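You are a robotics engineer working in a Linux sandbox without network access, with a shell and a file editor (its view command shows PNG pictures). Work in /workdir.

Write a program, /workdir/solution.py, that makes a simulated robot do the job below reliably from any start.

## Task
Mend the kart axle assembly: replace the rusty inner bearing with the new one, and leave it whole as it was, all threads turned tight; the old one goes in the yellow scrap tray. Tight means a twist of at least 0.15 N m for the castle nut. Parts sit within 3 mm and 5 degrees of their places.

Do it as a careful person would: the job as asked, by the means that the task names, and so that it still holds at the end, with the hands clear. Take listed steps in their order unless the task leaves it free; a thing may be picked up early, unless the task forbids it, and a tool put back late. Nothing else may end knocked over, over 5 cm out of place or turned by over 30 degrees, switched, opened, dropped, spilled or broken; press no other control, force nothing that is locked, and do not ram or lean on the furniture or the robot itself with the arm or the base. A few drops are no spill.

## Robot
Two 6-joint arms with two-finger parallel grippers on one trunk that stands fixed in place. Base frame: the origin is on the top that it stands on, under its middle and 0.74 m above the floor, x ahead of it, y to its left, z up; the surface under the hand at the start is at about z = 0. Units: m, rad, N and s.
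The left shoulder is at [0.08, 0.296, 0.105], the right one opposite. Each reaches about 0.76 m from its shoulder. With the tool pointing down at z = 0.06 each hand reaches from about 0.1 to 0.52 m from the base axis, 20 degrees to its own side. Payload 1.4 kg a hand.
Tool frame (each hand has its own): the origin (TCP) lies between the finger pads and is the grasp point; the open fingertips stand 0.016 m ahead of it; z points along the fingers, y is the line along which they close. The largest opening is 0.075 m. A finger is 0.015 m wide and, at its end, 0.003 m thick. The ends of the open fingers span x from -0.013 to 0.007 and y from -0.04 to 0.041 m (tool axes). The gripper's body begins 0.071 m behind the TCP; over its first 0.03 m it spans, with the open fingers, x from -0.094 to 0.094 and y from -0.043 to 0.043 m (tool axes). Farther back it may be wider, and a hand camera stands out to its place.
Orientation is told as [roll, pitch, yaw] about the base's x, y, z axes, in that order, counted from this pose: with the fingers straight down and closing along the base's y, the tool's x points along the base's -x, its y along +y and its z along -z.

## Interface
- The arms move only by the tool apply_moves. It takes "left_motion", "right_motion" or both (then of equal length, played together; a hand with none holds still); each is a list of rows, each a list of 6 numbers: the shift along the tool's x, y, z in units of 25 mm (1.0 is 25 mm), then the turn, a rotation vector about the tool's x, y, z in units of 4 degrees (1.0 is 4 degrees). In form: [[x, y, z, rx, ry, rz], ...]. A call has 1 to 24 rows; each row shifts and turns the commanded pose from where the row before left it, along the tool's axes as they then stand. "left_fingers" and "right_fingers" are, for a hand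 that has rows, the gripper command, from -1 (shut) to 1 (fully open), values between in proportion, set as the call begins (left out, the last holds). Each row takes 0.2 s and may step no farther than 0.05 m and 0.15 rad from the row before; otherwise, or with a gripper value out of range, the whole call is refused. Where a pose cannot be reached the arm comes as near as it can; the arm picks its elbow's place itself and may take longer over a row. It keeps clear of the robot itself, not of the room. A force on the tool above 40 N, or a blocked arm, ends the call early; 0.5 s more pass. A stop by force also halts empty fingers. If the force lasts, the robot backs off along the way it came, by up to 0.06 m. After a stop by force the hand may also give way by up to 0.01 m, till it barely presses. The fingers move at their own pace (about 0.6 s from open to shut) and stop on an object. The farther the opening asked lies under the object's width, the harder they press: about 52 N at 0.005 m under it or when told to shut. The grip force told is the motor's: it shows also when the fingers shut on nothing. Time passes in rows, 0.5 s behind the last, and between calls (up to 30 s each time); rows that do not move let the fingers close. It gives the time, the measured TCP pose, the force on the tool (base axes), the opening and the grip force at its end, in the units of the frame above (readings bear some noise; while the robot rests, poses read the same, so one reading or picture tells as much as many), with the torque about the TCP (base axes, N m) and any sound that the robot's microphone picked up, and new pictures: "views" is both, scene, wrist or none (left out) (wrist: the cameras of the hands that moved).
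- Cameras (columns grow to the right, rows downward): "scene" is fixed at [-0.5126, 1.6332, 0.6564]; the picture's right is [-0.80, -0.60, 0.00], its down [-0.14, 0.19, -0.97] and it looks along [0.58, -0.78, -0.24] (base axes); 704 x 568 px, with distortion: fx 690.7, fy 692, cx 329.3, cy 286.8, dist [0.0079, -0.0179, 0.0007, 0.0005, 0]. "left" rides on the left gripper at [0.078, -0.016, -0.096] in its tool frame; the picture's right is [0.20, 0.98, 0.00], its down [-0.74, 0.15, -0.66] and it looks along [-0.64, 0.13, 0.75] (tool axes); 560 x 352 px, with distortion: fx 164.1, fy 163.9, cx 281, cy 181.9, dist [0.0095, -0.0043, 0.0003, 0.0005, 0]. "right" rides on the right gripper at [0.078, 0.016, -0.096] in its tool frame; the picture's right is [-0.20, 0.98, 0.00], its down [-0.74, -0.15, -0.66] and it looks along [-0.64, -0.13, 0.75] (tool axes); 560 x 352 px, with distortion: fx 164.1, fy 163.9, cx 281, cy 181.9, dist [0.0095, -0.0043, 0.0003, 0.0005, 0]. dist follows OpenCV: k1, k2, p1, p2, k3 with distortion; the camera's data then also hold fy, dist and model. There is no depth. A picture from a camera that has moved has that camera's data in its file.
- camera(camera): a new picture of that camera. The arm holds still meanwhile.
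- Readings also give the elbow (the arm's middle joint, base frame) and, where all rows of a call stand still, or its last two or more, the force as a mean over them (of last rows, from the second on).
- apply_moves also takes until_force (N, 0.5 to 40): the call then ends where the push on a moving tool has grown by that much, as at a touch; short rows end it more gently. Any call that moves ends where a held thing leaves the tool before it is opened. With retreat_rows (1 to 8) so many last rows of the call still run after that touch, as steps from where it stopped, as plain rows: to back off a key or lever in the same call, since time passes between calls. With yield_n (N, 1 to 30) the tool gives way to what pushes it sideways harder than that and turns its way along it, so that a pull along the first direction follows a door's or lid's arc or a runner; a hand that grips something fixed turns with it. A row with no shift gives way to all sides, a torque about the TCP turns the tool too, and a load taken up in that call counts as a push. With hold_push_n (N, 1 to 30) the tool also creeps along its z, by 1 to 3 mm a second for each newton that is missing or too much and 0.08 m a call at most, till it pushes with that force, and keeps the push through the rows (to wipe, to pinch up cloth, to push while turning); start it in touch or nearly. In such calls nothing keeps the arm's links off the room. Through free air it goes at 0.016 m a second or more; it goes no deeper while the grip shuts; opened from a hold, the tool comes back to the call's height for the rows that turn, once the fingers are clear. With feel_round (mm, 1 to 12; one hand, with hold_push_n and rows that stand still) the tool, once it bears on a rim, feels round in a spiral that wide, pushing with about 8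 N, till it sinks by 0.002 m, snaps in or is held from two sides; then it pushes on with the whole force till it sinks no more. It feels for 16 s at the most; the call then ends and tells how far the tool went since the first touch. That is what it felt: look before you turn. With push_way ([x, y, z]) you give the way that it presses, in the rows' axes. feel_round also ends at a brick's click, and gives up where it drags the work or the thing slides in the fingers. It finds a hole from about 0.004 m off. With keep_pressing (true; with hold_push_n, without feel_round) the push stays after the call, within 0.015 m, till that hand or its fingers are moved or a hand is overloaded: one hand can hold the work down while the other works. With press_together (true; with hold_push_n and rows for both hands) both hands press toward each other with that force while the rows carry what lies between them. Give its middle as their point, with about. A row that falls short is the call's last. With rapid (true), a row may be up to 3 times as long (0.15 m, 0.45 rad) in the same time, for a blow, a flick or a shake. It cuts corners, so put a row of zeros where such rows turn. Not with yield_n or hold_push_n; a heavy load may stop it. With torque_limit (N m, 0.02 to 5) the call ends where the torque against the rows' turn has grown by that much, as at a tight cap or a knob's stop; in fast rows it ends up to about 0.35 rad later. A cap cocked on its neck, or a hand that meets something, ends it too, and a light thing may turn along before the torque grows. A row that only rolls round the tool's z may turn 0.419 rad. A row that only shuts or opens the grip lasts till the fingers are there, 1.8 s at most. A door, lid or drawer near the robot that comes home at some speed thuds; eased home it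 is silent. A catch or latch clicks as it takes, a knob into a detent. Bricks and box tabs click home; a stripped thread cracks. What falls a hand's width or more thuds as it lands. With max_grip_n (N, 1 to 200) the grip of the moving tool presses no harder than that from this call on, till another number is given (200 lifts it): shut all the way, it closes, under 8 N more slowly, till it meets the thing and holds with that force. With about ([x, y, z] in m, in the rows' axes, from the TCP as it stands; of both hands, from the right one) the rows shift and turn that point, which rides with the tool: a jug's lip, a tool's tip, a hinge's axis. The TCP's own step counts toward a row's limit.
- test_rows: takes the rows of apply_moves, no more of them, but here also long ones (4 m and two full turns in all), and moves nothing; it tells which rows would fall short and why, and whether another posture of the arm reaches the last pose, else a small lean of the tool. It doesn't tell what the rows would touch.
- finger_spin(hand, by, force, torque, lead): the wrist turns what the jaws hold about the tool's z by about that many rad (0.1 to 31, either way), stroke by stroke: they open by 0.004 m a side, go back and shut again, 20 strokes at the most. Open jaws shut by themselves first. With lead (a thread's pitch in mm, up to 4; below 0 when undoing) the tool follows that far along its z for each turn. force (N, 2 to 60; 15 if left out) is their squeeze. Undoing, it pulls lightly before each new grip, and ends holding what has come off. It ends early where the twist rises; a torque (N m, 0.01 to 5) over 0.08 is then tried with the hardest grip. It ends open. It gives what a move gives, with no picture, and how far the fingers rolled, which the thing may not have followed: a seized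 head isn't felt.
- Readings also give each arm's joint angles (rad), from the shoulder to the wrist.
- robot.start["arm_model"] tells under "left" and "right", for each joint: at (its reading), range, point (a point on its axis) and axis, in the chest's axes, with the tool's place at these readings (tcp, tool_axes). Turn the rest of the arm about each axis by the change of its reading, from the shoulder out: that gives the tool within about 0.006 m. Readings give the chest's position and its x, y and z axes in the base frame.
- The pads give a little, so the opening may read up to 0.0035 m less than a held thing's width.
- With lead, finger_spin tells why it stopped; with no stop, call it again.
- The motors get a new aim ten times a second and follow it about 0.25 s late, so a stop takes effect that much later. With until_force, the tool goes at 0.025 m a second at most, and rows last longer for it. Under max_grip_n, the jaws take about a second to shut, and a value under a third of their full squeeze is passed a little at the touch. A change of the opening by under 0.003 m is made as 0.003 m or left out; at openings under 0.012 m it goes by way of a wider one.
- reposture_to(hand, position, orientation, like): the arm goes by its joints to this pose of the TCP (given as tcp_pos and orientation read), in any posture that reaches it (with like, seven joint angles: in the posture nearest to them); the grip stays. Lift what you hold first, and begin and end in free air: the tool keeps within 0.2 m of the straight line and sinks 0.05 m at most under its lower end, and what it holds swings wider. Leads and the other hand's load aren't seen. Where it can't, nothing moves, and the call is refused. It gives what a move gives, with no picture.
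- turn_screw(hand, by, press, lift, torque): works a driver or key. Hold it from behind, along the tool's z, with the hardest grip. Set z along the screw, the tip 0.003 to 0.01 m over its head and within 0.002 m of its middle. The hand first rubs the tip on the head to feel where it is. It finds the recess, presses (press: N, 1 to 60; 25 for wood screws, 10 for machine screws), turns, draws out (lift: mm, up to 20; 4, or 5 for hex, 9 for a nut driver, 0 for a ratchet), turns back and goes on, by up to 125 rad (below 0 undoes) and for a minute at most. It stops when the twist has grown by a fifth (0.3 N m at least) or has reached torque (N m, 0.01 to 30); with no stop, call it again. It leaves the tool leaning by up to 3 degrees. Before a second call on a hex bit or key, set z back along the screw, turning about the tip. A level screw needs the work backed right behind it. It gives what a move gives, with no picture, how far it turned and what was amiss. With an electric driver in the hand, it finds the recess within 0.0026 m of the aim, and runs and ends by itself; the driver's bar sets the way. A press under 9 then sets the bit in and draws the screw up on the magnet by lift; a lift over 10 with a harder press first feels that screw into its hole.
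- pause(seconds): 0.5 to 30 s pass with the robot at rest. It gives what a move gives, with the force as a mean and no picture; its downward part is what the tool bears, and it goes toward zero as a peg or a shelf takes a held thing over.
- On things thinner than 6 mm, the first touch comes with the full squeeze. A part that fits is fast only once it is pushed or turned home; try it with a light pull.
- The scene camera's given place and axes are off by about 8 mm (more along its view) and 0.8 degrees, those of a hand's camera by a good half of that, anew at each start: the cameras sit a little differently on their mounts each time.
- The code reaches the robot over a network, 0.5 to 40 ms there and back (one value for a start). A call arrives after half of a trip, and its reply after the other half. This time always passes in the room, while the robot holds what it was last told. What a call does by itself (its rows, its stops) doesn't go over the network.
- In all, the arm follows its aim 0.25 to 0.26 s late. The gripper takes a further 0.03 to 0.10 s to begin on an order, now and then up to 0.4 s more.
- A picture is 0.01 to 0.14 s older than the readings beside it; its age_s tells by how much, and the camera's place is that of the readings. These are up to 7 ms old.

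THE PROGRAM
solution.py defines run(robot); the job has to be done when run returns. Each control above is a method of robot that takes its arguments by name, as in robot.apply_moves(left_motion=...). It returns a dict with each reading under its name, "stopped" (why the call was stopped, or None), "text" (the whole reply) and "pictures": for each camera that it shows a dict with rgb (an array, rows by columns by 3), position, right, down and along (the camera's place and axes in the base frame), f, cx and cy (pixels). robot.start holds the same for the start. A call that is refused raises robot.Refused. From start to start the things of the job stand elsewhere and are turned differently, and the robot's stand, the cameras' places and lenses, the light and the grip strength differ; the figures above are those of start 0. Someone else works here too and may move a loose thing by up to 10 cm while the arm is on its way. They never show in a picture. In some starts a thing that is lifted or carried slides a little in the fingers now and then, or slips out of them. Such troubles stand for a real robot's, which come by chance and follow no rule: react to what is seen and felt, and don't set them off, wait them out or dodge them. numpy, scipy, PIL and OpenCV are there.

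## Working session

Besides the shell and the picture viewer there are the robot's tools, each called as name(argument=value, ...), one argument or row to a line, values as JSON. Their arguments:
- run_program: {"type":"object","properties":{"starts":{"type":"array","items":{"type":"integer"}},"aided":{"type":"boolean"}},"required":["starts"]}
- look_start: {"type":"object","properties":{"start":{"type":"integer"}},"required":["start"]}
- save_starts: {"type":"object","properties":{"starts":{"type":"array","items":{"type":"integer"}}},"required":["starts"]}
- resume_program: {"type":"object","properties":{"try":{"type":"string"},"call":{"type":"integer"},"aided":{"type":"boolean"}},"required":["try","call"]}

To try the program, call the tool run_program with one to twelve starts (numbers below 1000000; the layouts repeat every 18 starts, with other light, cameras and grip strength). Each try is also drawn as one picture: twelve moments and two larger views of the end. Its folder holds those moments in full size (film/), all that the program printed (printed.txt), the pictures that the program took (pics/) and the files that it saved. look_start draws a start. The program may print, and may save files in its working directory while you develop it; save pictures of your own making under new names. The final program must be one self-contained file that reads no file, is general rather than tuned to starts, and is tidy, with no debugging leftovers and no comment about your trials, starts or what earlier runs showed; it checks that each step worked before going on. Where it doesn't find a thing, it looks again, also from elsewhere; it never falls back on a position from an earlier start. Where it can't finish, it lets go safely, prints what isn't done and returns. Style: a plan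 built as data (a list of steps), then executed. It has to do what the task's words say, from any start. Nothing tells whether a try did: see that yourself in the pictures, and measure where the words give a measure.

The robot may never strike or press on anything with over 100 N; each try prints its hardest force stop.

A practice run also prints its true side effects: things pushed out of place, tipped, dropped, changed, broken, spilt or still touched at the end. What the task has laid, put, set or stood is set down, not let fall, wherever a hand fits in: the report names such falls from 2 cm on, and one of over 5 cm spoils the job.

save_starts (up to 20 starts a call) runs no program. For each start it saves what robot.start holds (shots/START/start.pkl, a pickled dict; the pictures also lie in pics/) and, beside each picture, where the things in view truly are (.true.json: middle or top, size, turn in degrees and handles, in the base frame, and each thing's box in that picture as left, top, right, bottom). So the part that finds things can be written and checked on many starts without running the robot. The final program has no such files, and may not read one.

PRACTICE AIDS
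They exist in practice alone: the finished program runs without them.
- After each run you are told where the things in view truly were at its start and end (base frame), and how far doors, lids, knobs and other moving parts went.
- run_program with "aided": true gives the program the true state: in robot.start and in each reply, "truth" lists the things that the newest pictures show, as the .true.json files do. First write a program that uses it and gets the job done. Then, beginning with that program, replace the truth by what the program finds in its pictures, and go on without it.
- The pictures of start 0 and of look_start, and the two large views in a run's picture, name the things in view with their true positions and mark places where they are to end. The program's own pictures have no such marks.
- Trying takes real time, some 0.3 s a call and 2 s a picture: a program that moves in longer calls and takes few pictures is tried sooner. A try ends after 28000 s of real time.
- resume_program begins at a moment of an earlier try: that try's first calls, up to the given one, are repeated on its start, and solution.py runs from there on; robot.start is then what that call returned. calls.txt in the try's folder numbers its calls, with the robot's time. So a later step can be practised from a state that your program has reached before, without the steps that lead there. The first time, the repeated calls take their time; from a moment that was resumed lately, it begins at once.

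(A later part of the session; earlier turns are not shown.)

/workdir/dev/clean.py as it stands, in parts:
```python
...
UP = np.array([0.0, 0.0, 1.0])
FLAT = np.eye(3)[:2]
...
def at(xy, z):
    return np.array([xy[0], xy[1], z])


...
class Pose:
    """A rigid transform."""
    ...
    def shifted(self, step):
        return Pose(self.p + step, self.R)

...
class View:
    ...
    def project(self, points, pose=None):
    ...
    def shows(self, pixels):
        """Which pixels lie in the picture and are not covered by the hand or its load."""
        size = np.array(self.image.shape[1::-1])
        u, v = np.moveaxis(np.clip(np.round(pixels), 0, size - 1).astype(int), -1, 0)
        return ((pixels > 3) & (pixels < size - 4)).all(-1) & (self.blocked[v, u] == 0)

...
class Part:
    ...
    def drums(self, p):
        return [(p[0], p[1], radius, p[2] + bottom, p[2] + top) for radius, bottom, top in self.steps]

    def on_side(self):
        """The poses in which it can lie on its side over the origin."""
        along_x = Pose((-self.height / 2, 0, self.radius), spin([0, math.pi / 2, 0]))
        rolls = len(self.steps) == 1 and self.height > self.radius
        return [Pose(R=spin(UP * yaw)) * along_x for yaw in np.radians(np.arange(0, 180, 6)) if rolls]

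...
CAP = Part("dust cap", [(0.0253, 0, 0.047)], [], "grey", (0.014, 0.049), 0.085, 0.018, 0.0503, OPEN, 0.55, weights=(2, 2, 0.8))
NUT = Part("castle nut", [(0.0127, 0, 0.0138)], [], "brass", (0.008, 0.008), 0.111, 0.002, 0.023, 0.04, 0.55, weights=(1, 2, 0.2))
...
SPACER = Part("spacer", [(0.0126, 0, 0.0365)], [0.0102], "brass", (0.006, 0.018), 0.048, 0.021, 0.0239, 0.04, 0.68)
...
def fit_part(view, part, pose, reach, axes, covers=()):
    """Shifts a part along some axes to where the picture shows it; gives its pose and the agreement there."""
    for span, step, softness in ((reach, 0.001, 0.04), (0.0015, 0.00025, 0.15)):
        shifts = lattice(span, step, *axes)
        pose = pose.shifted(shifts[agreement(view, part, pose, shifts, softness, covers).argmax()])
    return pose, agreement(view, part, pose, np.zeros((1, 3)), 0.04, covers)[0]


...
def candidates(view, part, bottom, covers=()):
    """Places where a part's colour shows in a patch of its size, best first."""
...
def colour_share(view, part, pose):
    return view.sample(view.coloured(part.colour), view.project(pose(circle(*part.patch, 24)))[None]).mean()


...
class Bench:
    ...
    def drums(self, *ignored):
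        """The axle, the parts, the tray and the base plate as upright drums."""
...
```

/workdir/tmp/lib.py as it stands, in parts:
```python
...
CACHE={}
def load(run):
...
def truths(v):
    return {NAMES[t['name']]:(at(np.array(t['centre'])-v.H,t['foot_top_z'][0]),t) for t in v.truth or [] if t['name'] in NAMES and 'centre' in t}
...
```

run_program(
  starts=[0,2,6],
  aided=true,
)

```text
start 0: the program ran to its end; ended at 2041 s after 1451 calls; force stops 0; side effects: none; picture: runs/027_start0/film.png
truly, at the start (base frame, m): new bearing middle [0.183, -0.222, 0.006], turned 43.0 degrees; kart hub middle [0.265, -0.12, 0.066], turned -90.0 degrees; dust cap middle [0.265, -0.12, 0.11], turned -90.0 degrees; yellow scrap tray top [0.37, 0.1, 0.004], turned -90.0 degrees; yellow scrap tray middle [0.37, 0.1, 0.014], turned -90.0 degrees; kart axle leaflet middle [0.545, -0.096, 0.133], turned -87.0 degrees; motor leaflet middle [0.59, 0.341, 0.133], turned 180.0 degrees; new spark plug middle [0.288, 0.515, 0.049], turned 180.0 degrees; carton leaflet middle [0.49, -0.621, 0.133], turned 0.0 degrees; reed block middle [0.222, 0.515, 0.027], turned 180.0 degrees; parts block middle [0.21, 0.515, 0.013], turned 180.0 degrees; small carburetor middle [0.135, 0.515, 0.064], turned 180.0 degrees; filter dish middle [0.3, 0.615, 0.006], turned 180.0 degrees; finned cylinder middle [0.703, 0.526, 0.026], turned -174.0 degrees; pleated filter middle [0.21, 0.615, 0.014], turned 180.0 degrees
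truly, at the end (base frame, m): kart hub middle [0.265, -0.121, 0.066], turned -91.0 degrees; flanged outer bearing middle [0.265, -0.12, 0.093], turned -90.0 degrees; axle collar middle [0.265, -0.12, 0.106], turned -89.0 degrees; castle nut middle [0.265, -0.12, 0.118], turned -176.0 degrees; dust cap middle [0.176, 0.047, 0.026], turned 68.0 degrees; rusty inner bearing middle [0.375, 0.103, 0.01], turned -80.0 degrees; yellow scrap tray top [0.37, 0.1, 0.004], turned -90.0 degrees; yellow scrap tray middle [0.37, 0.1, 0.014], turned -90.0 degrees; new spark plug middle [0.288, 0.515, 0.049], turned 180.0 degrees; reed block middle [0.222, 0.515, 0.027], turned 180.0 degrees; small carburetor middle [0.135, 0.515, 0.064], turned 180.0 degrees; parts block middle [0.21, 0.515, 0.013], turned 180.0 degrees; kart axle leaflet middle [0.545, -0.096, 0.133], turned -87.0 degrees; motor leaflet middle [0.59, 0.341, 0.133], turned 180.0 degrees
flip dust cap #57
 tipped dust cap #86 lean 0.29 turn 0.0 tilt 2 now 2 [([0.305, -0.242, 0.025], 0)]
 tipped dust cap #115 lean -0.75 turn 1.5 tilt 1 now 1 [([0.38, -0.261, 0.026], 90)]
 tipped dust cap #143 lean -0.75 turn -1.2 tilt 0 now 0 [([0.287, -0.246, 0.025], 180)]
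 tipped dust cap #242 lean 0.3 turn 0.0 tilt 1 now 1 [([0.307, -0.241, 0.025], 180)]
[378s #242] set_aside dust cap: Lost('the dust cap is lost or out of reach')
flip castle nut #356
 tipped castle nut #388 lean 0.31 turn 0.0 tilt 2 now 2 [([0.185, -0.022, 0.008], 0)]
[697s #408] set_aside castle nut: Mishap('the castle nut could not be approached')
flip spacer #509
 tipped spacer #537 lean 0.31 turn 0.0 tilt 2 now 2 [([0.125, -0.041, 0.018], 0)]
 tipped spacer #560 lean -0.75 turn -1.5 tilt 1 now 1 [([0.384, -0.245, 0.012], 90)]
 tipped spacer #586 lean -0.75 turn -1.5 tilt 0 now 1 [([0.386, -0.25, 0.018], 180)]
[1094s #733] mount spacer: Mishap('the spacer does not go on')
[1336s #958] screw castle nut: Mishap('the castle nut does not go on')
[1756s #1212] press dust cap: Mishap('the dust cap does not go on')
 tipped dust cap #1225 lean 0.29 turn 0.0 tilt 2 now 2 [([0.305, -0.242, 0.025], 180)]
[1771s #1225] press dust cap: Lost('the dust cap is lost or out of reach')
 tipped dust cap #1257 lean -0.75 turn 1.5 tilt 1 now 1 [([0.176, 0.047, 0.026], 90)]
[1858s #1266] press dust cap: Lost('the dust cap is lost or out of reach')
[1900s #1282] press dust cap: Lost('the dust cap is lost or out of reach')
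[1959s #1304] press dust cap: Lost('the dust cap is lost or out of reach')
[2034s #1332] press dust cap: Lost('the dust cap is lost or out of reach')
Stopped: the dust cap is lost or out of reach. Not done: press on the dust cap; take the hands clear
end 2041s calls 1334 cpu 353 [('r', True), ('l', True)]

start 2: the program ran to its end; ended at 626 s after 451 calls; force stops 0; side effects: kh nut is still touched; picture: runs/027_start2/film.png
truly, at the start (base frame, m): new bearing middle [0.43, -0.232, 0.006], turned 141.0 degrees; kart hub middle [0.315, 0.03, 0.066], turned -90.0 degrees; dust cap middle [0.315, 0.03, 0.11], turned -90.0 degrees; yellow scrap tray top [0.42, 0.25, 0.004], turned -90.0 degrees; yellow scrap tray middle [0.42, 0.25, 0.014], turned -90.0 degrees; carton leaflet middle [0.54, -0.471, 0.133], turned 0.0 degrees; motor leaflet middle [0.64, 0.491, 0.133], turned 180.0 degrees; kart axle leaflet middle [0.62, 0.001, 0.133], turned -97.0 degrees; new spark plug middle [0.338, 0.665, 0.049], turned 180.0 degrees; reed block middle [0.272, 0.665, 0.027], turned 180.0 degrees; label feeder middle [0.23, -0.654, 0.038], turned 0.0 degrees; parts block middle [0.26, 0.665, 0.013], turned 180.0 degrees; small returns carton left top flap middle [0.43, -0.695, 0.01], turned to 0.0 degrees (shut 90.0, open 0.0); small returns carton front top flap middle [0.465, -0.691, 0.004], turned to 0.0 degrees (shut 90.0, open 0.0); small carburetor middle [0.185, 0.665, 0.064], turned 180.0 degrees
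truly, at the end (base frame, m): new bearing middle [0.43, -0.232, 0.006], turned 141.0 degrees; kart hub middle [0.314, 0.031, 0.066], turned -90.0 degrees; flanged outer bearing middle [0.315, 0.03, 0.093], turned -91.0 degrees; axle collar middle [0.315, 0.03, 0.106], turned -92.0 degrees; castle nut middle [0.236, 0.172, 0.017], turned -92.0 degrees; dust cap middle [0.197, 0.032, 0.026], turned -153.0 degrees; yellow scrap tray top [0.42, 0.25, 0.004], turned -90.0 degrees; yellow scrap tray middle [0.42, 0.25, 0.014], turned -90.0 degrees; carton leaflet middle [0.54, -0.471, 0.133], turned 0.0 degrees; kart axle leaflet middle [0.62, 0.001, 0.133], turned -97.0 degrees
truly, parts that move: small returns carton left top flap turns from 90 (shut) to 0 (open) degrees: 0 at the start, 0 to 0 on the way, 0 at the end; small returns carton front top flap turns from 90 (shut) to 0 (open) degrees: 0 at the start, 0 to 0 on the way, 0 at the end
ed castle nut #334 lean -0.45 turn 0.0 tilt 0 now 1 [([0.256, 0.19, 0.016], 60)]
[485s #334] set_aside castle nut: Mishap('the castle nut met something on the way down')
 tipped castle nut #341 lean -0.45 turn 0.0 tilt 0 now 1 [([0.237, 0.189, 0.016], 60)]
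[496s #341] set_aside castle nut: Mishap('the castle nut met something on the way down')
 tipped castle nut #348 lean -0.45 turn 0.3 tilt 0 now 1 [([0.238, 0.171, 0.016], 60)]
[507s #348] set_aside castle nut: Mishap('the castle nut met something on the way down')
 tipped castle nut #356 lean -0.45 turn 0.9 tilt 0 now 1 [([0.294, 0.15, 0.016], 61)]
[520s #356] set_aside castle nut: Mishap('the castle nut met something on the way down')
 tipped castle nut #364 lean -0.45 turn 0.6 tilt 0 now 1 [([0.276, 0.172, 0.016], 60)]
[533s #364] set_aside castle nut: Mishap('the castle nut met something on the way down')
 tipped castle nut #372 lean -0.45 turn 0.9 tilt 0 now 1 [([0.275, 0.15, 0.016], 60)]
[545s #372] set_aside castle nut: Mishap('the castle nut met something on the way down')
 tipped castle nut #379 lean -0.45 turn 0.0 tilt 0 now 1 [([0.257, 0.21, 0.016], 60)]
[558s #379] stand_down: Mishap('the castle nut met something on the way down')
 tipped castle nut #387 lean -0.45 turn 0.3 tilt 0 now 1 [([0.256, 0.192, 0.017], 60)]
[571s #387] stand_down: Mishap('the castle nut met something on the way down')
 tipped castle nut #395 lean -0.45 turn 0.6 tilt 0 now 1 [([0.255, 0.173, 0.018], 60)]
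[584s #395] stand_down: Mishap('the castle nut met something on the way down')
 tipped castle nut #403 lean -0.45 turn 0.9 tilt 0 now 1 [([0.257, 0.152, 0.016], 60)]
[598s #403] stand_down: Mishap('the castle nut met something on the way down')
 tipped castle nut #411 lean -0.45 turn 0.3 tilt 0 now 1 [([0.236, 0.19, 0.017], 60)]
[613s #411] stand_down: Mishap('the castle nut met something on the way down')
 tipped castle nut #419 lean -0.45 turn 0.6 tilt 0 now 1 [([0.236, 0.172, 0.017], 60)]
[626s #419] stand_down: Mishap('the castle nut met something on the way down')
Stopped: the castle nut met something on the way down. Not done: unscrew the castle nut; lift off the collar; lift out the outer bearing; lift off the hub; lift off the spacer; put the rusty bearing in the scrap tray; fit the new bearing; fit the spacer; fit the hub; turn the hub as it was; fit the outer bearing; fit the collar; screw the castle nut tight; press on the dust cap; take the hands clear
end 626s calls 419 cpu 120 [('l', True), ('r', False)]

start 6: the program ran to its end; ended at 1463 s after 1202 calls; force stops 0; side effects: kh nut is still touched; picture: runs/027_start6/film.png
truly, at the start (base frame, m): new bearing middle [0.203, -0.173, 0.006], turned 59.0 degrees; kart hub middle [0.215, -0.02, 0.066], turned -90.0 degrees; dust cap middle [0.215, -0.02, 0.11], turned -90.0 degrees; yellow scrap tray top [0.32, 0.2, 0.004], turned -90.0 degrees; yellow scrap tray middle [0.32, 0.2, 0.014], turned -90.0 degrees; motor leaflet middle [0.54, 0.441, 0.133], turned 180.0 degrees; carton leaflet middle [0.44, -0.521, 0.133], turned 0.0 degrees; kart axle leaflet middle [0.52, -0.041, 0.133], turned -98.0 degrees; new spark plug middle [0.238, 0.615, 0.049], turned 180.0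 degrees; reed block middle [0.172, 0.615, 0.027], turned 180.0 degrees; parts block middle [0.16, 0.615, 0.013], turned 180.0 degrees; finned cylinder middle [0.653, 0.626, 0.026], turned -174.0 degrees; small carburetor middle [0.085, 0.615, 0.064], turned 180.0 degrees
truly, at the end (base frame, m): new bearing middle [0.215, -0.02, 0.042], turned 72.0 degrees; kart hub middle [0.214, -0.02, 0.066], turned -91.0 degrees; flanged outer bearing middle [0.215, -0.02, 0.093], turned -90.0 degrees; axle collar middle [0.215, -0.02, 0.106], turned -87.0 degrees; castle nut middle [0.252, -0.147, 0.017], turned 1.0 degrees; dust cap middle [0.153, 0.097, 0.025], turned -38.0 degrees; rusty inner bearing middle [0.319, 0.203, 0.01], turned -88.0 degrees; yellow scrap tray top [0.32, 0.2, 0.004], turned -90.0 degrees; kart axle leaflet middle [0.523, -0.04, 0.133], turned -97.0 degrees; yellow scrap tray middle [0.32, 0.2, 0.014], turned -90.0 degrees; motor leaflet middle [0.54, 0.441, 0.133], turned 180.0 degrees; carton leaflet middle [0.44, -0.521, 0.133], turned 0.0 degrees; new spark plug middle [0.238, 0.615, 0.049], turned 180.0 degrees
t or out of reach')
flip spacer #470
 tipped spacer #497 lean 0.3 turn 0.0 tilt 2 now 2 [([0.213, -0.124, 0.018], 0)]
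 tipped spacer #529 lean -0.75 turn -1.5 tilt 1 now 1 [([0.253, -0.241, 0.012], 90)]
 tipped spacer #558 lean -0.75 turn -1.5 tilt 0 now 1 [([0.251, -0.247, 0.018], 180)]
[879s #651] mount new bearing: Lost('the new bearing is lost or out of reach')
[1115s #872] mount collar: Mishap('the collar does not go on')
[1206s #951] screw castle nut: Mishap('the castle nut does not go on')
[1269s #995] screw castle nut: Mishap('the castle nut does not go on')
 tipped castle nut #1062 lean -0.45 turn -0.9 tilt 0 now 1 [([0.233, -0.146, 0.018], 61)]
[1353s #1062] screw castle nut: Mishap('the castle nut met something on the way down')
 tipped castle nut #1069 lean -0.45 turn -0.9 tilt 0 now 1 [([0.254, -0.147, 0.018], 60)]
[1363s #1069] screw castle nut: Mishap('the castle nut met something on the way down')
 tipped castle nut #1076 lean -0.45 turn -0.9 tilt 0 now 1 [([0.273, -0.146, 0.018], 61)]
[1373s #1076] screw castle nut: Mishap('the castle nut met something on the way down')
 tipped castle nut #1083 lean -0.45 turn -1.2 tilt 0 now 1 [([0.233, -0.147, 0.017], 60)]
[1384s #1083] screw castle nut: Mishap('the castle nut met something on the way down')
 tipped castle nut #1090 lean -0.45 turn -1.2 tilt 0 now 1 [([0.252, -0.147, 0.018], 60)]
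[1395s #1090] stand_down: Mishap('the castle nut met something on the way down')
 tipped castle nut #1098 lean -0.45 turn -0.9 tilt 0 now 1 [([0.273, -0.166, 0.018], 60)]
[1408s #1098] stand_down: Mishap('the castle nut met something on the way down')
 tipped castle nut #1106 lean -0.45 turn -1.2 tilt 0 now 1 [([0.272, -0.146, 0.017], 61)]
[1421s #1106] stand_down: Mishap('the castle nut met something on the way down')
 tipped castle nut #1115 lean -0.45 turn -1.5 tilt 0 now 1 [([0.27, -0.126, 0.017], 61)]
[1434s #1115] stand_down: Mishap('the castle nut met something on the way down')
 tipped castle nut #1123 lean -0.45 turn -1.5 tilt 0 now 1 [([0.232, -0.148, 0.017], 60)]
[1449s #1123] stand_down: Mishap('the castle nut met something on the way down')
 tipped castle nut #1131 lean -0.45 turn -1.5 tilt 0 now 1 [([0.252, -0.147, 0.017], 60)]
[1463s #1131] stand_down: Mishap('the castle nut met something on the way down')
Stopped: the castle nut met something on the way down. Not done: screw the castle nut tight; press on the dust cap; take the hands clear
end 1463s calls 1131 cpu 204 [('r', True), ('l', False)]
```

```bash
cd /workdir && grep -v '^[0-9]' runs/027_start0/trace.txt | awk '/===== set_aside dust/,/===== set_aside collar/' | grep -v 'is_allowed\|stand share' | cut -c1-150 | head -120; head -c 2500 runs/027_start2/printed.txt
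```

```text
# ===== set_aside dust cap
# > take_off dust cap rl
#   = lower P[ -1.3  -1.3 120.2][43.2 17.2] -> -0.0006
# > park 
#   = free_spot  -> ([  20. -120.    0.],0.2677)
# >> set_down [  20. -120.    0.] 0.2677
#   = lower P[  18.2 -120.5   24.4][15.3 16.8] -> 0.0083
#   find dust cap view 57 hint [  20. -120.    0.] -> [  18.4 -120.5    0. ] 0.8
# > pick_up dust cap rl
# >> lift dust cap rl
#   = choose_grip dust cap [  20. -120.    0.] rl -> (right,0.2677,0.2938)
#   find dust cap view 59 hint [  20. -120.    0.] -> [  18.2 -120.7    0. ] 0.82
# >>> close_on dust cap [  20. -120.    0.] 0.2677 0.2938
#   = lower P[  18.3 -120.4   35.2][15.3 16.8] -> -0.0006
#   = lift dust cap rl -> True
# > park 
#   = free_spot  -> ([  40. -120.    0.],0.2452)
# >> set_down [  40. -120.    0.] 0.2452
#   = lower P[  37.5 -120.6   23. ][14.1 16.6] -> 0.0097
#   find dust cap view 86 hint [  40.2 -120.4    0. ] -> [  39.1 -120.4    0. ] 0.8
# > pick_up dust cap rl
# >> lift dust cap rl
#   = choose_grip dust cap [  39.1 -120.4    0. ] rl -> (right,0.2445,0.6)
#   find dust cap view 88 hint [  39.1 -120.4    0. ] -> [  38.6 -121.4    0. ] 0.75
# >>> close_on dust cap [  38.6 -121.4    0. ] 0.2445 0.6
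#   = lower P[  33.4 -122.7   34.9][14.  34.4] -> -0.0012
#   = lift dust cap rl -> True
# > park 
#   = free_spot  -> ([ 120. -140.    0.],1.62)
# >> set_down [ 120. -140.    0.] 1.62
#   = lower P[ 119.6 -132.5   27.7][ 92.8 -43. ] -> 0.0144
#   find dust cap view 115 hint [ 120.8 -141.4    0. ] -> [ 117.8 -143.7    0. ] 0.54side90
# > pick_up dust cap rl
# >> lift dust cap rl
#   = choose_grip dust cap [ 117.8 -143.7    0. ] rl -> (right,1.5708,0.6)
#   find dust cap view 117 hint [ 117.8 -143.7    0. ] -> [ 114.1 -136.4    0. ] 0.85side90
#   = choose_grip dust cap [ 114.1 -136.4    0. ] rl -> (right,1.5708,0.6)
#   find dust cap view 119 hint [ 114.1 -136.4    0. ] -> [ 114.8 -135.9    0. ] 0.85side90
# >>> close_on dust cap [ 114.8 -135.9    0. ] 1.5708 0.6
#   = lower P[ 114.8 -141.3   34.9][90.  34.4] -> -0.0009
#   = lift dust cap rl -> True
# > park 
#   = free_spot  -> ([  20. -120.    0.],-0.9323)
# >> set_down [  20. -120.    0.] -0.9323
#   = lower P[  23.9 -125.3   25.4][-53.4 -43. ] -> 0.0077
#   find dust cap view 143 hint [  18.  -117.3    0. ] -> [  19.1 -123.5    0. ] 0.7
# > pick_up dust cap rl
# >> lift dust cap rl
#   = choose_grip dust cap [  19.1 -123.5    0. ] rl -> (right,0.2532,0.3)
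#   find dust cap view 145 hint [  19.1 -123.5    0. ] -> [115.9 297.6   0. ] 0.61side84
#   = choose_grip dust cap [115.9 297.6   0. ] rl -> None
#   = lift dust cap rl -> False
# >> lift dust cap rl
#   = choose_grip dust cap [115.9 297.6   0. ] rl -> (left,1.4661,0.3)
# >>> rest 
# >>> calibrate 
#   seat share 0.9
#   = calibrate  -> list7
#   = choose_grip dust cap [115.9 297.6   0. ] rl -> (left,1.4661,0.3)
#   find dust cap view 171 hint [115.9 297.6   0. ] -> None 
# >>> locate dust cap
#   find dust cap view 173 hint [115.9 297.6   0. ] -> None 
#   find dust cap view 175 hint [115.9 297.6   0. ] -> None 
#   find dust cap view 177 hint [115.9 297.6   0. ] -> None 
#   find dust cap view 179 hint [115.9 297.6   0. ] -> None 
#   find dust cap view 181 hint [115.9 297.6   0. ] -> None 
#   find dust cap view 183 hint [115.9 297.6   0. ] -> None 
#   find dust cap view 185 hint [115.9 297.6   0. ] -> None 
#   find dust cap view 187 hint [115.9 297.6   0. ] -> None 
# >>>> rest 
#   find dust cap view 192 hint [115.9 297.6   0. ] -> None 
#   find dust cap view 194 hint [115.9 297.6   0. ] -> None 
#   find dust cap view 196 hint [115.9 297.6   0. ] -> None 
#   find dust cap view 198 hint [115.9 297.6   0. ] -> None 
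#   find dust cap view 200 hint [115.9 297.6   0. ] -> [  21.5 -128.3    0. ] 0.76
#   = choose_grip dust cap [  21.5 -128.3    0. ] rl -> (right,0.2289,0.3)
#   find dust cap view 202 hint [  21.5 -128.3    0. ] -> [  25.  -130.5    0. ] 0.53side29
#   = choose_grip dust cap [  25.  -130.5    0. ] rl -> (right,0.5236,0.3)
#   find dust cap view 204 hint [  25.  -130.5    0. ] -> None 
# >>> locate dust cap
#   find dust cap view 206 hint [  25.  -130.5    0. ] -> [  21.8 -127.     0. ] 0.76
#   = choose_grip dust cap [  21.8 -127.     0. ] rl -> (right,0.2342,0.3)
#   find dust cap view 208 hint [  21.8 -127.     0. ] -> [  22.  -130.5    0. ] 0.56side29
#   = choose_grip dust cap [  22.  -130.5    0. ] rl -> (right,0.5236,0.3)
#   find dust cap view 210 hint [  22.  -130.5    0. ] -> None 
# >>> close_on dust cap [  22.  -130.5    0. ] 0.5236 0.3
#   = lower P[  20.4 -131.4   35.2][30.  17.2] -> -0.0006
#   = lift dust cap rl -> True
# >> park 
#   = choose_grip dust cap [  20. -120.    0.] rl -> (right,0.5236,0.3)
#   = choose_grip dust cap [-120.   20.    0.] rl -> (left,-2.618,0.4)
#   = choose_grip dust cap [  40. -120.    0.] rl -> (right,0.5236,0.3)
#   = free_spot  -> ([  40. -120.    0.],0.2452)
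# >>> set_down [  40. -120.    0.] 0.2452
#   = lower P[  38.1 -120.5   23.3][14.1 17. ] -> 0.0099
#   find dust cap view 242 hint [  40.2 -120.4    0. ] -> None 
# !! set_down [  40. -120.    0.] 0.2452 Lost('the dust cap is lost or out of reach')
# !! park  Lost('the dust cap is lost or out of reach')
# !! pick_up dust cap rl Lost('the dust cap is lost or out of reach')
# !!!! set_aside dust cap Lost('the dust cap is lost or out of reach')
# > recover the dust cap is lost or out of reach
# >> locate dust cap
#   find dust cap view 245 hint [  40. -120.    0.] -> [  42.5 -121.5    0. ] 0.76
# ===== set_aside castle nut
# > take_off castle nut rl
# >> unscrew 0.3
#   = nut_is_loose 2.0944 0.3 -> False
#   = nut_is_loose 2.0944 0.3 -> False
#   = nut_is_loose 2.0944 0.3 -> True
#   = unscrew 0.3 -> 2.0944
# > park 
#   = free_spot  -> ([-120.   20.    0.],1.2394)
# >> set_down [-120.   20.    0.] 1.2394
#   = lower P[-120.6   18.1    5.9][71.  17.3] -> 0.0117
#   find castle nut view 356 hint [-119.5   20.7    0. ] -> [-118.9   19.1    0. ] 0.73
# > pick_up castle nut rl
# >> lift castle nut rl
#   = choose_grip castle nut [-119.5   20.7    0. ] rl -> (right,1.2394,0.3011)
#   find castle nut view 358 hint [-119.5   20.7    0. ] -> [-119.    17.9    0. ] 0.76
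# >>> close_on castle nut [-119.5   20.7    0. ] 1.2394 0.3011
flip dust cap #59
 tipped dust cap #96 lean 0.3 turn 0.0 tilt 2 now 2 [([0.197, 0.033, 0.025], 0)]
 tipped dust cap #125 lean -0.75 turn -1.5 tilt 1 now 0 [([0.194, 0.089, 0.026], 90)]
 tipped dust cap #155 lean 0.3 turn 0.0 tilt 1 now 0 [([0.193, 0.028, 0.026], 90)]
[225s #188] set_aside dust cap: Lost('the dust cap is lost or out of reach')
flip castle nut #307
 tipped castle nut #334 lean -0.45 turn 0.0 tilt 0 now 1 [([0.256, 0.19, 0.016], 60)]
[485s #334] set_aside castle nut: Mishap('the castle nut met something on the way down')
 tipped castle nut #341 lean -0.45 turn 0.0 tilt 0 now 1 [([0.237, 0.189, 0.016], 60)]
[496s #341] set_aside castle nut: Mishap('the castle nut met something on the way down')
 tipped castle nut #348 lean -0.45 turn 0.3 tilt 0 now 1 [([0.238, 0.171, 0.016], 60)]
[507s #348] set_aside castle nut: Mishap('the castle nut met something on the way down')
 tipped castle nut #356 lean -0.45 turn 0.9 tilt 0 now 1 [([0.294, 0.15, 0.016], 61)]
[520s #356] set_aside castle nut: Mishap('the castle nut met something on the way down')
 tipped castle nut #364 lean -0.45 turn 0.6 tilt 0 now 1 [([0.276, 0.172, 0.016], 60)]
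[533s #364] set_aside castle nut: Mishap('the castle nut met something on the way down')
 tipped castle nut #372 lean -0.45 turn 0.9 tilt 0 now 1 [([0.275, 0.15, 0.016], 60)]
[545s #372] set_aside castle nut: Mishap('the castle nut met something on the way down')
 tipped castle nut #379 lean -0.45 turn 0.0 tilt 0 now 1 [([0.257, 0.21, 0.016], 60)]
[558s #379] stand_down: Mishap('the castle nut met something on the way down')
 tipped castle nut #387 lean -0.45 turn 0.3 tilt 0 now 1 [([0.256, 0.192, 0.017], 60)]
[571s #387] stand_down: Mishap('the castle nut met something on the way down')
 tipped castle nut #395 lean -0.45 turn 0.6 tilt 0 now 1 [([0.255, 0.173, 0.018], 60)]
[584s #395] stand_down: Mishap('the castle nut met something on the way down')
 tipped castle nut #403 lean -0.45 turn 0.9 tilt 0 now 1 [([0.257, 0.152, 0.016], 60)]
[598s #403] stand_down: Mishap('the castle nut met something on the way down')
 tipped castle nut #411 lean -0.45 turn 0.3 tilt 0 now 1 [([0.236, 0.19, 0.017], 60)]
[613s #411] stand_down: Mishap('the castle nut met something on the way down')
 tipped castle nut #419 lean -0.45 turn 0.6 tilt 0 now 1 [([0.236, 0.172, 0.017], 60)]
[626s #419] stand_down: Mishap('the castle nut met something on the way down')
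Stopped: the castle nut met something on the way down. Not done: unscrew the castle nut
```

```bash
cd /workdir && cat > tmp/t11.py <<'E'
import os; os.environ['OMP_NUM_THREADS']='1'; os.environ['OPENBLAS_NUM_THREADS']='1'
import sys
exec(open('tmp/lib.py').read()); cv2.setNumThreads(1)
from multiprocessing import Pool
def work(run):
    out=[]
    for v in load(run):
        for part in (CAP,NUT,SPACER):
            t=truths(v).get(part)
            if not t or t[0][2]>0.002 or np.linalg.norm(t[0]-v.pose.p)>0.28 or 'held' in v.tag or part.name not in v.tag and 'set_down' not in v.tag: continue
            if not v.shows(v.project(t[0]+UP*0.01)): continue
            if part.name not in v.tag and (part.name not in v.lying or np.linalg.norm(np.array(v.pose.p)-t[0])>0.22): continue
            mine=part.drums(v.lying[part.name]) if part.name in v.lying else []
            covers=[d for d in v.drums if d not in mine]; res=[]
            for post in [Pose()]+part.on_side():
                pose,s=fit_part(v,part,post.shifted(at(t[0],0)),0.008,FLAT,covers); res.append((s,pose,colour_share(v,part,pose)))
            up=res[0]; sd=max(res[1:],key=lambda r:r[0])
            d=v.pose.p-t[0]
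            out.append((part.name,int(round(t[1]['tilt']/90)),run,v.n,np.linalg.norm(d),math.degrees(math.atan2(np.hypot(*d[:2]),d[2])),up[0],up[2],sd[0],sd[2],len([g for g in candidates(v,part,0.0,covers) if np.linalg.norm(g-at(t[0],0))<0.016])))
    CACHE.clear(); return out
if __name__=='__main__':
    with Pool(2) as P: R=sum(P.map(work,sys.argv[1:],1),[])
    for key in sorted({r[:2] for r in R}):
        print(key)
        A=[r for r in R if r[:2]==key]
        for r in A[::max(1,len(A)//9)]: print('   %s %d d%.2f ang%.0f up %.2f c%.2f side %.2f c%.2f cand%d'%r[2:])
E
python3 tmp/t11.py 027_start0 027_start2 027_start6; grep -n -B12 -A3 'met something on the way down' runs/027_start2/trace.txt | head -24 | cut -c1-220
```

```text
('castle nut', 0)
   027_start0 356 d0.17 ang39 up 0.72 c1.00 side 0.67 c1.00 cand5
   027_start0 395 d0.16 ang46 up 0.65 c1.00 side 0.64 c1.00 cand4
   027_start0 537 d0.21 ang45 up 0.72 c1.00 side 0.76 c1.00 cand5
   027_start0 981 d0.18 ang37 up 0.75 c1.00 side 0.70 c1.00 cand5
   027_start2 309 d0.19 ang37 up 0.74 c1.00 side 0.74 c1.00 cand5
   027_start6 298 d0.18 ang38 up 0.69 c1.00 side 0.71 c0.98 cand5
   027_start6 330 d0.26 ang17 up 0.87 c1.00 side 0.63 c0.89 cand5
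   027_start6 470 d0.18 ang24 up 0.85 c1.00 side 0.64 c0.98 cand5
   027_start6 921 d0.18 ang37 up 0.80 c1.00 side 0.71 c1.00 cand5
   027_start6 1010 d0.18 ang39 up 0.76 c1.00 side 0.69 c1.00 cand4
   027_start6 1042 d0.18 ang51 up 0.70 c0.92 side 0.75 c0.90 cand3
('dust cap', 0)
   027_start0 57 d0.20 ang33 up 0.80 c1.00 side 0.55 c1.00 cand1
   027_start0 59 d0.20 ang31 up 0.82 c1.00 side 0.55 c1.00 cand1
   027_start0 86 d0.20 ang33 up 0.80 c1.00 side 0.53 c1.00 cand1
   027_start0 88 d0.19 ang41 up 0.75 c1.00 side 0.52 c1.00 cand1
   027_start2 59 d0.21 ang32 up 0.74 c1.00 side 0.48 c0.00 cand1
   027_start2 61 d0.22 ang31 up 0.76 c1.00 side 0.48 c0.00 cand2
   027_start2 96 d0.21 ang33 up 0.72 c1.00 side 0.48 c0.00 cand1
   027_start2 98 d0.20 ang41 up 0.59 c0.98 side 0.41 c0.00 cand1
   027_start6 56 d0.20 ang33 up 0.78 c1.00 side 0.50 c1.00 cand1
   027_start6 58 d0.21 ang31 up 0.81 c1.00 side 0.55 c0.99 cand2
   027_start6 91 d0.20 ang33 up 0.73 c1.00 side 0.46 c1.00 cand2
   027_start6 93 d0.19 ang42 up 0.78 c1.00 side 0.47 c1.00 cand1
('dust cap', 1)
   027_start0 117 d0.20 ang39 up 0.56 c1.00 side 0.85 c1.00 cand1
   027_start0 1257 d0.17 ang5 up 0.45 c0.71 side 0.65 c0.78 cand1
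   027_start0 1284 d0.27 ang23 up 0.43 c0.91 side 0.58 c0.00 cand1
   027_start0 1288 d0.27 ang21 up 0.38 c0.84 side 0.45 c0.00 cand1
   027_start0 1308 d0.28 ang25 up 0.41 c0.89 side 0.59 c0.14 cand1
   027_start2 127 d0.22 ang29 up 0.43 c0.96 side 0.64 c0.72 cand1
   027_start2 155 d0.22 ang31 up 0.49 c0.86 side 0.73 c0.00 cand1
   027_start2 188 d0.22 ang32 up 0.43 c0.88 side 0.76 c0.00 cand1
   027_start6 121 d0.20 ang40 up 0.53 c0.87 side 0.82 c0.90 cand1
('dust cap', 2)
   027_start0 145 d0.21 ang32 up 0.79 c0.00 side 0.54 c0.00 cand0
   027_start0 206 d0.26 ang23 up 0.75 c0.71 side 0.52 c0.43 cand1
   027_start0 242 d0.20 ang33 up 0.81 c0.00 side 0.55 c0.00 cand0
   027_start0 1171 d0.20 ang32 up 0.79 c0.06 side 0.55 c0.04 cand0
   027_start0 1225 d0.20 ang32 up 0.79 c0.03 side 0.56 c0.00 cand0
   027_start0 1232 d0.27 ang26 up 0.75 c0.60 side 0.54 c0.51 cand1
   027_start6 152 d0.28 ang26 up 0.76 c0.61 side 0.52 c0.45 cand1
   027_start6 183 d0.21 ang34 up 0.74 c0.00 side 0.51 c0.00 cand0
   027_start6 330 d0.27 ang25 up 0.67 c0.26 side 0.49 c0.00 cand0
   027_start6 361 d0.27 ang26 up 0.71 c0.27 side 0.52 c0.02 cand0
('spacer', 0)
   027_start0 509 d0.19 ang34 up 0.92 c1.00 side 0.63 c1.00 cand3
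   027_start0 511 d0.19 ang33 up 0.92 c0.97 side 0.60 c1.00 cand3
   027_start0 537 d0.19 ang35 up 0.92 c0.99 side 0.68 c0.93 cand2
   027_start0 539 d0.18 ang42 up 0.92 c1.00 side 0.71 c1.00 cand1
   027_start6 470 d0.20 ang34 up 0.91 c1.00 side 0.65 c0.93 cand3
   027_start6 472 d0.20 ang34 up 0.92 c0.90 side 0.64 c0.92 cand3
   027_start6 497 d0.20 ang34 up 0.92 c0.93 side 0.67 c0.83 cand3
   027_start6 499 d0.19 ang44 up 0.91 c1.00 side 0.72 c1.00 cand2
('spacer', 1)
   027_start0 560 d0.21 ang6 up 0.52 c1.00 side 0.66 c1.00 cand4
   027_start0 562 d0.19 ang43 up 0.51 c1.00 side 0.88 c1.00 cand4
   027_start0 564 d0.18 ang44 up 0.42 c1.00 side 0.89 c1.00 cand3
   027_start6 531 d0.19 ang44 up 0.37 c1.00 side 0.87 c1.00 cand3
('spacer', 2)
   027_start0 586 d0.20 ang4 up 0.93 c0.00 side 0.55 c0.81 cand4
   027_start0 588 d0.18 ang43 up 0.90 c1.00 side 0.65 c1.00 cand2
   027_start0 590 d0.18 ang44 up 0.89 c1.00 side 0.64 c1.00 cand4
   027_start0 747 d0.17 ang46 up 0.92 c1.00 side 0.60 c1.00 cand3
   027_start0 749 d0.19 ang32 up 0.92 c0.88 side 0.58 c0.97 cand3
   027_start6 558 d0.22 ang6 up 0.91 c0.00 side 0.54 c0.59 cand0
   027_start6 560 d0.20 ang32 up 0.91 c0.86 side 0.53 c0.86 cand5
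   027_start6 562 d0.20 ang34 up 0.91 c0.87 side 0.59 c0.84 cand1
   027_start6 587 d0.20 ang33 up 0.93 c0.86 side 0.64 c0.87 cand3
   027_start6 589 d0.19 ang44 up 0.90 c1.00 side 0.73 c1.00 cand1
465-#   = lift castle nut lr -> True
466-# > park 
467-#   = is_allowed P[-59.3 159.6  80.3][-29.2 -25.8] P[-59.3 159.6  20.3][-29.2 -25.8] -> True
468-#   = free_spot  -> ([-60. 160.   0.],-0.5103)
469-# >> set_down [-60. 160.   0.] -0.5103
470-329 l 480.9 at [-58.6 158.6  61.4] [-29.3 -25. ] lag [ 1.3 -0.1  0.2] [-0.5 -0.6  0.2] F [-4.0, 2.1, -0.4] Tz 0.04 w 23.0 rows 11 
471-330 l 481.9 at [-58.2 158.   50.7] [-29.4 -25. ] lag [ 1.2 -1.7  2.5] [-0.4 -0.7 -0.1] F [2.2, -1.2, 0.5] Tz -0.03 w 23.0 rows 2 
472-331 l 482.8 at [-59.5 159.   42.6] [-29.1 -25.9] lag [ 0.8 -2.   1. ] [-0.4 -0.3  0. ] F [-4.0, 1.6, -0.1] Tz -0.02 w 23.0 rows 1 
473-332 l 483.7 at [-58.6 159.2  39.2] [-29.1 -25.9] lag [ 1.6 -1.8  3.4] [-0.4 -0.3  0. ] F [-0.6, -1.1, 3.2] Tz 0.01 w 23.0 rows 2 
474-333 l 484.6 at [-58.7 159.2  38.9] [-29.1 -25.9] lag [ 1.8 -2.3  9.1] [-0.4 -0.3 -0.1] F [1.7, -1.9, 5.0] Tz 0.0 w 23.0 rows 2 
475-334 l 485.3 at [-60.4 160.1  39.3] [-29.1 -26.3] lag [ 0.5 -1.2  0.4] [-0.2 -0.   0. ] F [0.1, -0.2, 0.5] Tz 0.0 w 23.0 rows 1 
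476-#   = lower P[-59.3 159.6  10.3][-29.2 -25.8] -> 0.0286
477:# !! set_down [-60. 160.   0.] -0.5103 Mishap('the castle nut met something on the way down')
478:# !! park  Mishap('the castle nut met something on the way down')
479:# !!!! set_aside castle nut Mishap('the castle nut met something on the way down')
480:# > recover the castle nut met something on the way down
481-335 l 486.4 at [-62.7 161.5  74.5] [-29.1 -27.2] lag [-0.6  0.  -4.8] [ 0.   0.3 -0. ] F [-0.6, 0.0, -3.1] Tz -0.01 w 23.0 rows 3 
482-# > park 
483-#   = is_allowed P[-79.4 159.6  80.3][-32.  -25.8] P[-79.4 159.6  20.3][-32.  -25.8] -> True
484-#   = free_spot  -> ([-80. 160.   0.],-0.5578)
485-# >> set_down [-80. 160.   0.] -0.5578
486-336 l 491.7 at [-77.1 160.1  60.3] [-31.5 -25.7] lag [ 1.9 -0.3  0.1] [-0.2 -0.   0.2] F [1.9, -0.3, 1.9] Tz 0.01 w 23.0 rows 4 
487-337 l 492.6 at [-77.7 158.9  49.1] [-31.7 -25. ] lag [ 1.8 -0.7  2. ] [-0.6 -0.5  0.2] F [0.7, 0.4, 0.4] Tz -0.03 w 23.0 rows 2 
488-338 l 493.3 at [-79.2 158.7  43.4] [-32.1 -25.8] lag [ 1.5 -1.4  1.7] [-0.5 -0.4  0. ] F [0.3, 0.1, 0.6] Tz 0.01 w 23.0 rows 1 
```

```bash
cd /workdir && sed -n 438,465p runs/027_start2/trace.txt | cut -c1-170; ls runs/027_start2/film | head -20
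```

```text
311 l picture
#   find castle nut view 311 hint [ -3.7 123.4   0. ] -> [ -0.1 121.3   0. ] 0.72
#   = is_allowed P[ -4.7 124.   78.9][-30.1  34.4] P[ -4.7 124.   18.9][-30.1  34.4] -> True
#   = choose_grip castle nut [ -0.1 121.3   0. ] lr -> (left,-0.5256,0.6)
312 l 458.8 at [ -5.6 122.   72. ] [-30.1  34.1] lag [-0.2 -0.8  1. ] [0.3 0.1 0.3] F [1.1, -0.4, 1.5] Tz 0.04 w 40.3 rows 7 
313 l picture
#   find castle nut view 313 hint [ -0.1 121.3   0. ] -> [ -5.6 123.1   0. ] 0.76side162
#   = is_allowed P[-10.7 124.7  78.9][-18.   34.4] P[-10.7 124.7  18.9][-18.   34.4] -> True
#   = choose_grip castle nut [ -5.6 123.1   0. ] lr -> (left,-0.3142,0.6)
314 l 462.1 at [ -8.1 123.5  70.7] [-17.9  34.7] lag [ 1.9 -2.4 -0. ] [-0.3 -0.2 -0.1] F [2.9, -1.3, 1.2] Tz -0.05 w 40.3 rows 4 
315 l picture
#   find castle nut view 315 hint [ -5.6 123.1   0. ] -> [ -7.1 122.2   0. ] 0.72side168
# >>> close_on castle nut [ -7.1 122.2   0. ] -0.3142 0.6
316 l 464.8 at [-12.4 122.7  39.1] [-17.9  34.6] lag [-0.2 -1.   3.4] [-0.3 -0.1  0.1] F [-0.2, 1.4, 1.6] Tz -0.07 w 40.3 rows 4 
317 l 465.6 at [-12.5 123.1  35.6] [-17.9  34.5] lag [-0.2 -1.1  2.7] [-0.4 -0.1  0.3] F [0.2, 0.4, 1.8] Tz -0.05 w 40.3 rows 1 
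318 l 466.5 at [-13.1 123.2  30.6] [-18.1  34.6] lag [-0.7 -0.9  3.7] [-0.5 -0.2  0.2] F [0.0, 0.0, 1.7] Tz 0.01 w 40.3 rows 2 
319 l 467.4 at [-12.4 123.7  23.9] [-18.1  34.6] lag [-0.7 -1.3  3. ] [-0.4 -0.3 -0. ] F [0.1, -0.7, 2.2] Tz 0.02 w 40.3 rows 2 
320 l 468.3 at [-10.7 122.3  19.1] [-18.2  34.6] lag [ 0.7 -2.8  4.3] [-0.5 -0.3 -0.1] F [-0.4, -1.1, 4.8] Tz 0.07 w 40.3 rows 2 
321 l 469.2 at [-10.9 122.3  18.8] [-18.2  34.9] lag [ 1.4 -3.5 10. ] [-0.6 -0.5 -0.1] F [-3.0, 0.7, 9.6] Tz 0.14 w 40.0 rows 2 
322 l 469.9 at [-10.9 122.5  19.4] [-18.2  35. ] lag [ 1.9 -4.   0.6] [-0.6 -0.6 -0.1] F [1.4, -2.2, -1.0] Tz 0.04 w 40.3 rows 1 
#   = lower P[-12.2 123.8   9.9][-18.   34.4] -> 0.0089
323 l 470.7 at [-10.9 124.   19.2] [-18.1  34.9] lag [ 2.9 -3.6  0.9] [-0.9 -0.9 -0.1] F [-1.1, -0.8, -0.1] Tz 0.06 w 40.0 rows 1 
324 l 471.4 at [-12.  124.8  19. ] [-18.   34.4] lag [ 2.6 -3.2  1.1] [-0.9 -0.8 -0.2] F [-1.6, 1.3, -1.3] Tz 0.01 w 40.3 rows 1 
325 l 472.1 at [-12.  124.6  19. ] [-18.   34.4] lag [ 2.7 -2.6  1.3] [-0.9 -0.8 -0.3] F [-1.4, 1.1, -1.3] Tz -0.02 w 40.3 rows 1 
326 l 472.8 at [-12.5 124.2  19. ] [-18.   34.4] lag [ 2.6 -1.8  1.5] [-1.  -0.9 -0.2] F [-0.8, 1.8, 0.1] Tz -0.01 w 40.3 rows 1 
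327 l 473.8 at [-13.4 124.   19.3] [-18.1  34.3] lag [ 1.7 -2.   1.7] [-0.6 -0.8 -0.3] F [-0.6, 2.1, 0.7] Tz -0.01 w 23.0 rows 1 
328 l 474.9 at [-19.5 127.9  37.3] [-18.1  32.3] lag [-3.2  1.6 -5.9] [ 0.2  0.9 -0.1] F [0.5, 0.2, -2.9] Tz -0.05 w 23.0 rows 3 
#   = lift castle nut lr -> True
00_0s.png
01_22s.png
02_63s.png
03_84s.png
04_106s.png
05_134s.png
06_193s.png
07_241s.png
08_307s.png
09_385s.png
10_534s.png
11_626s.png
```

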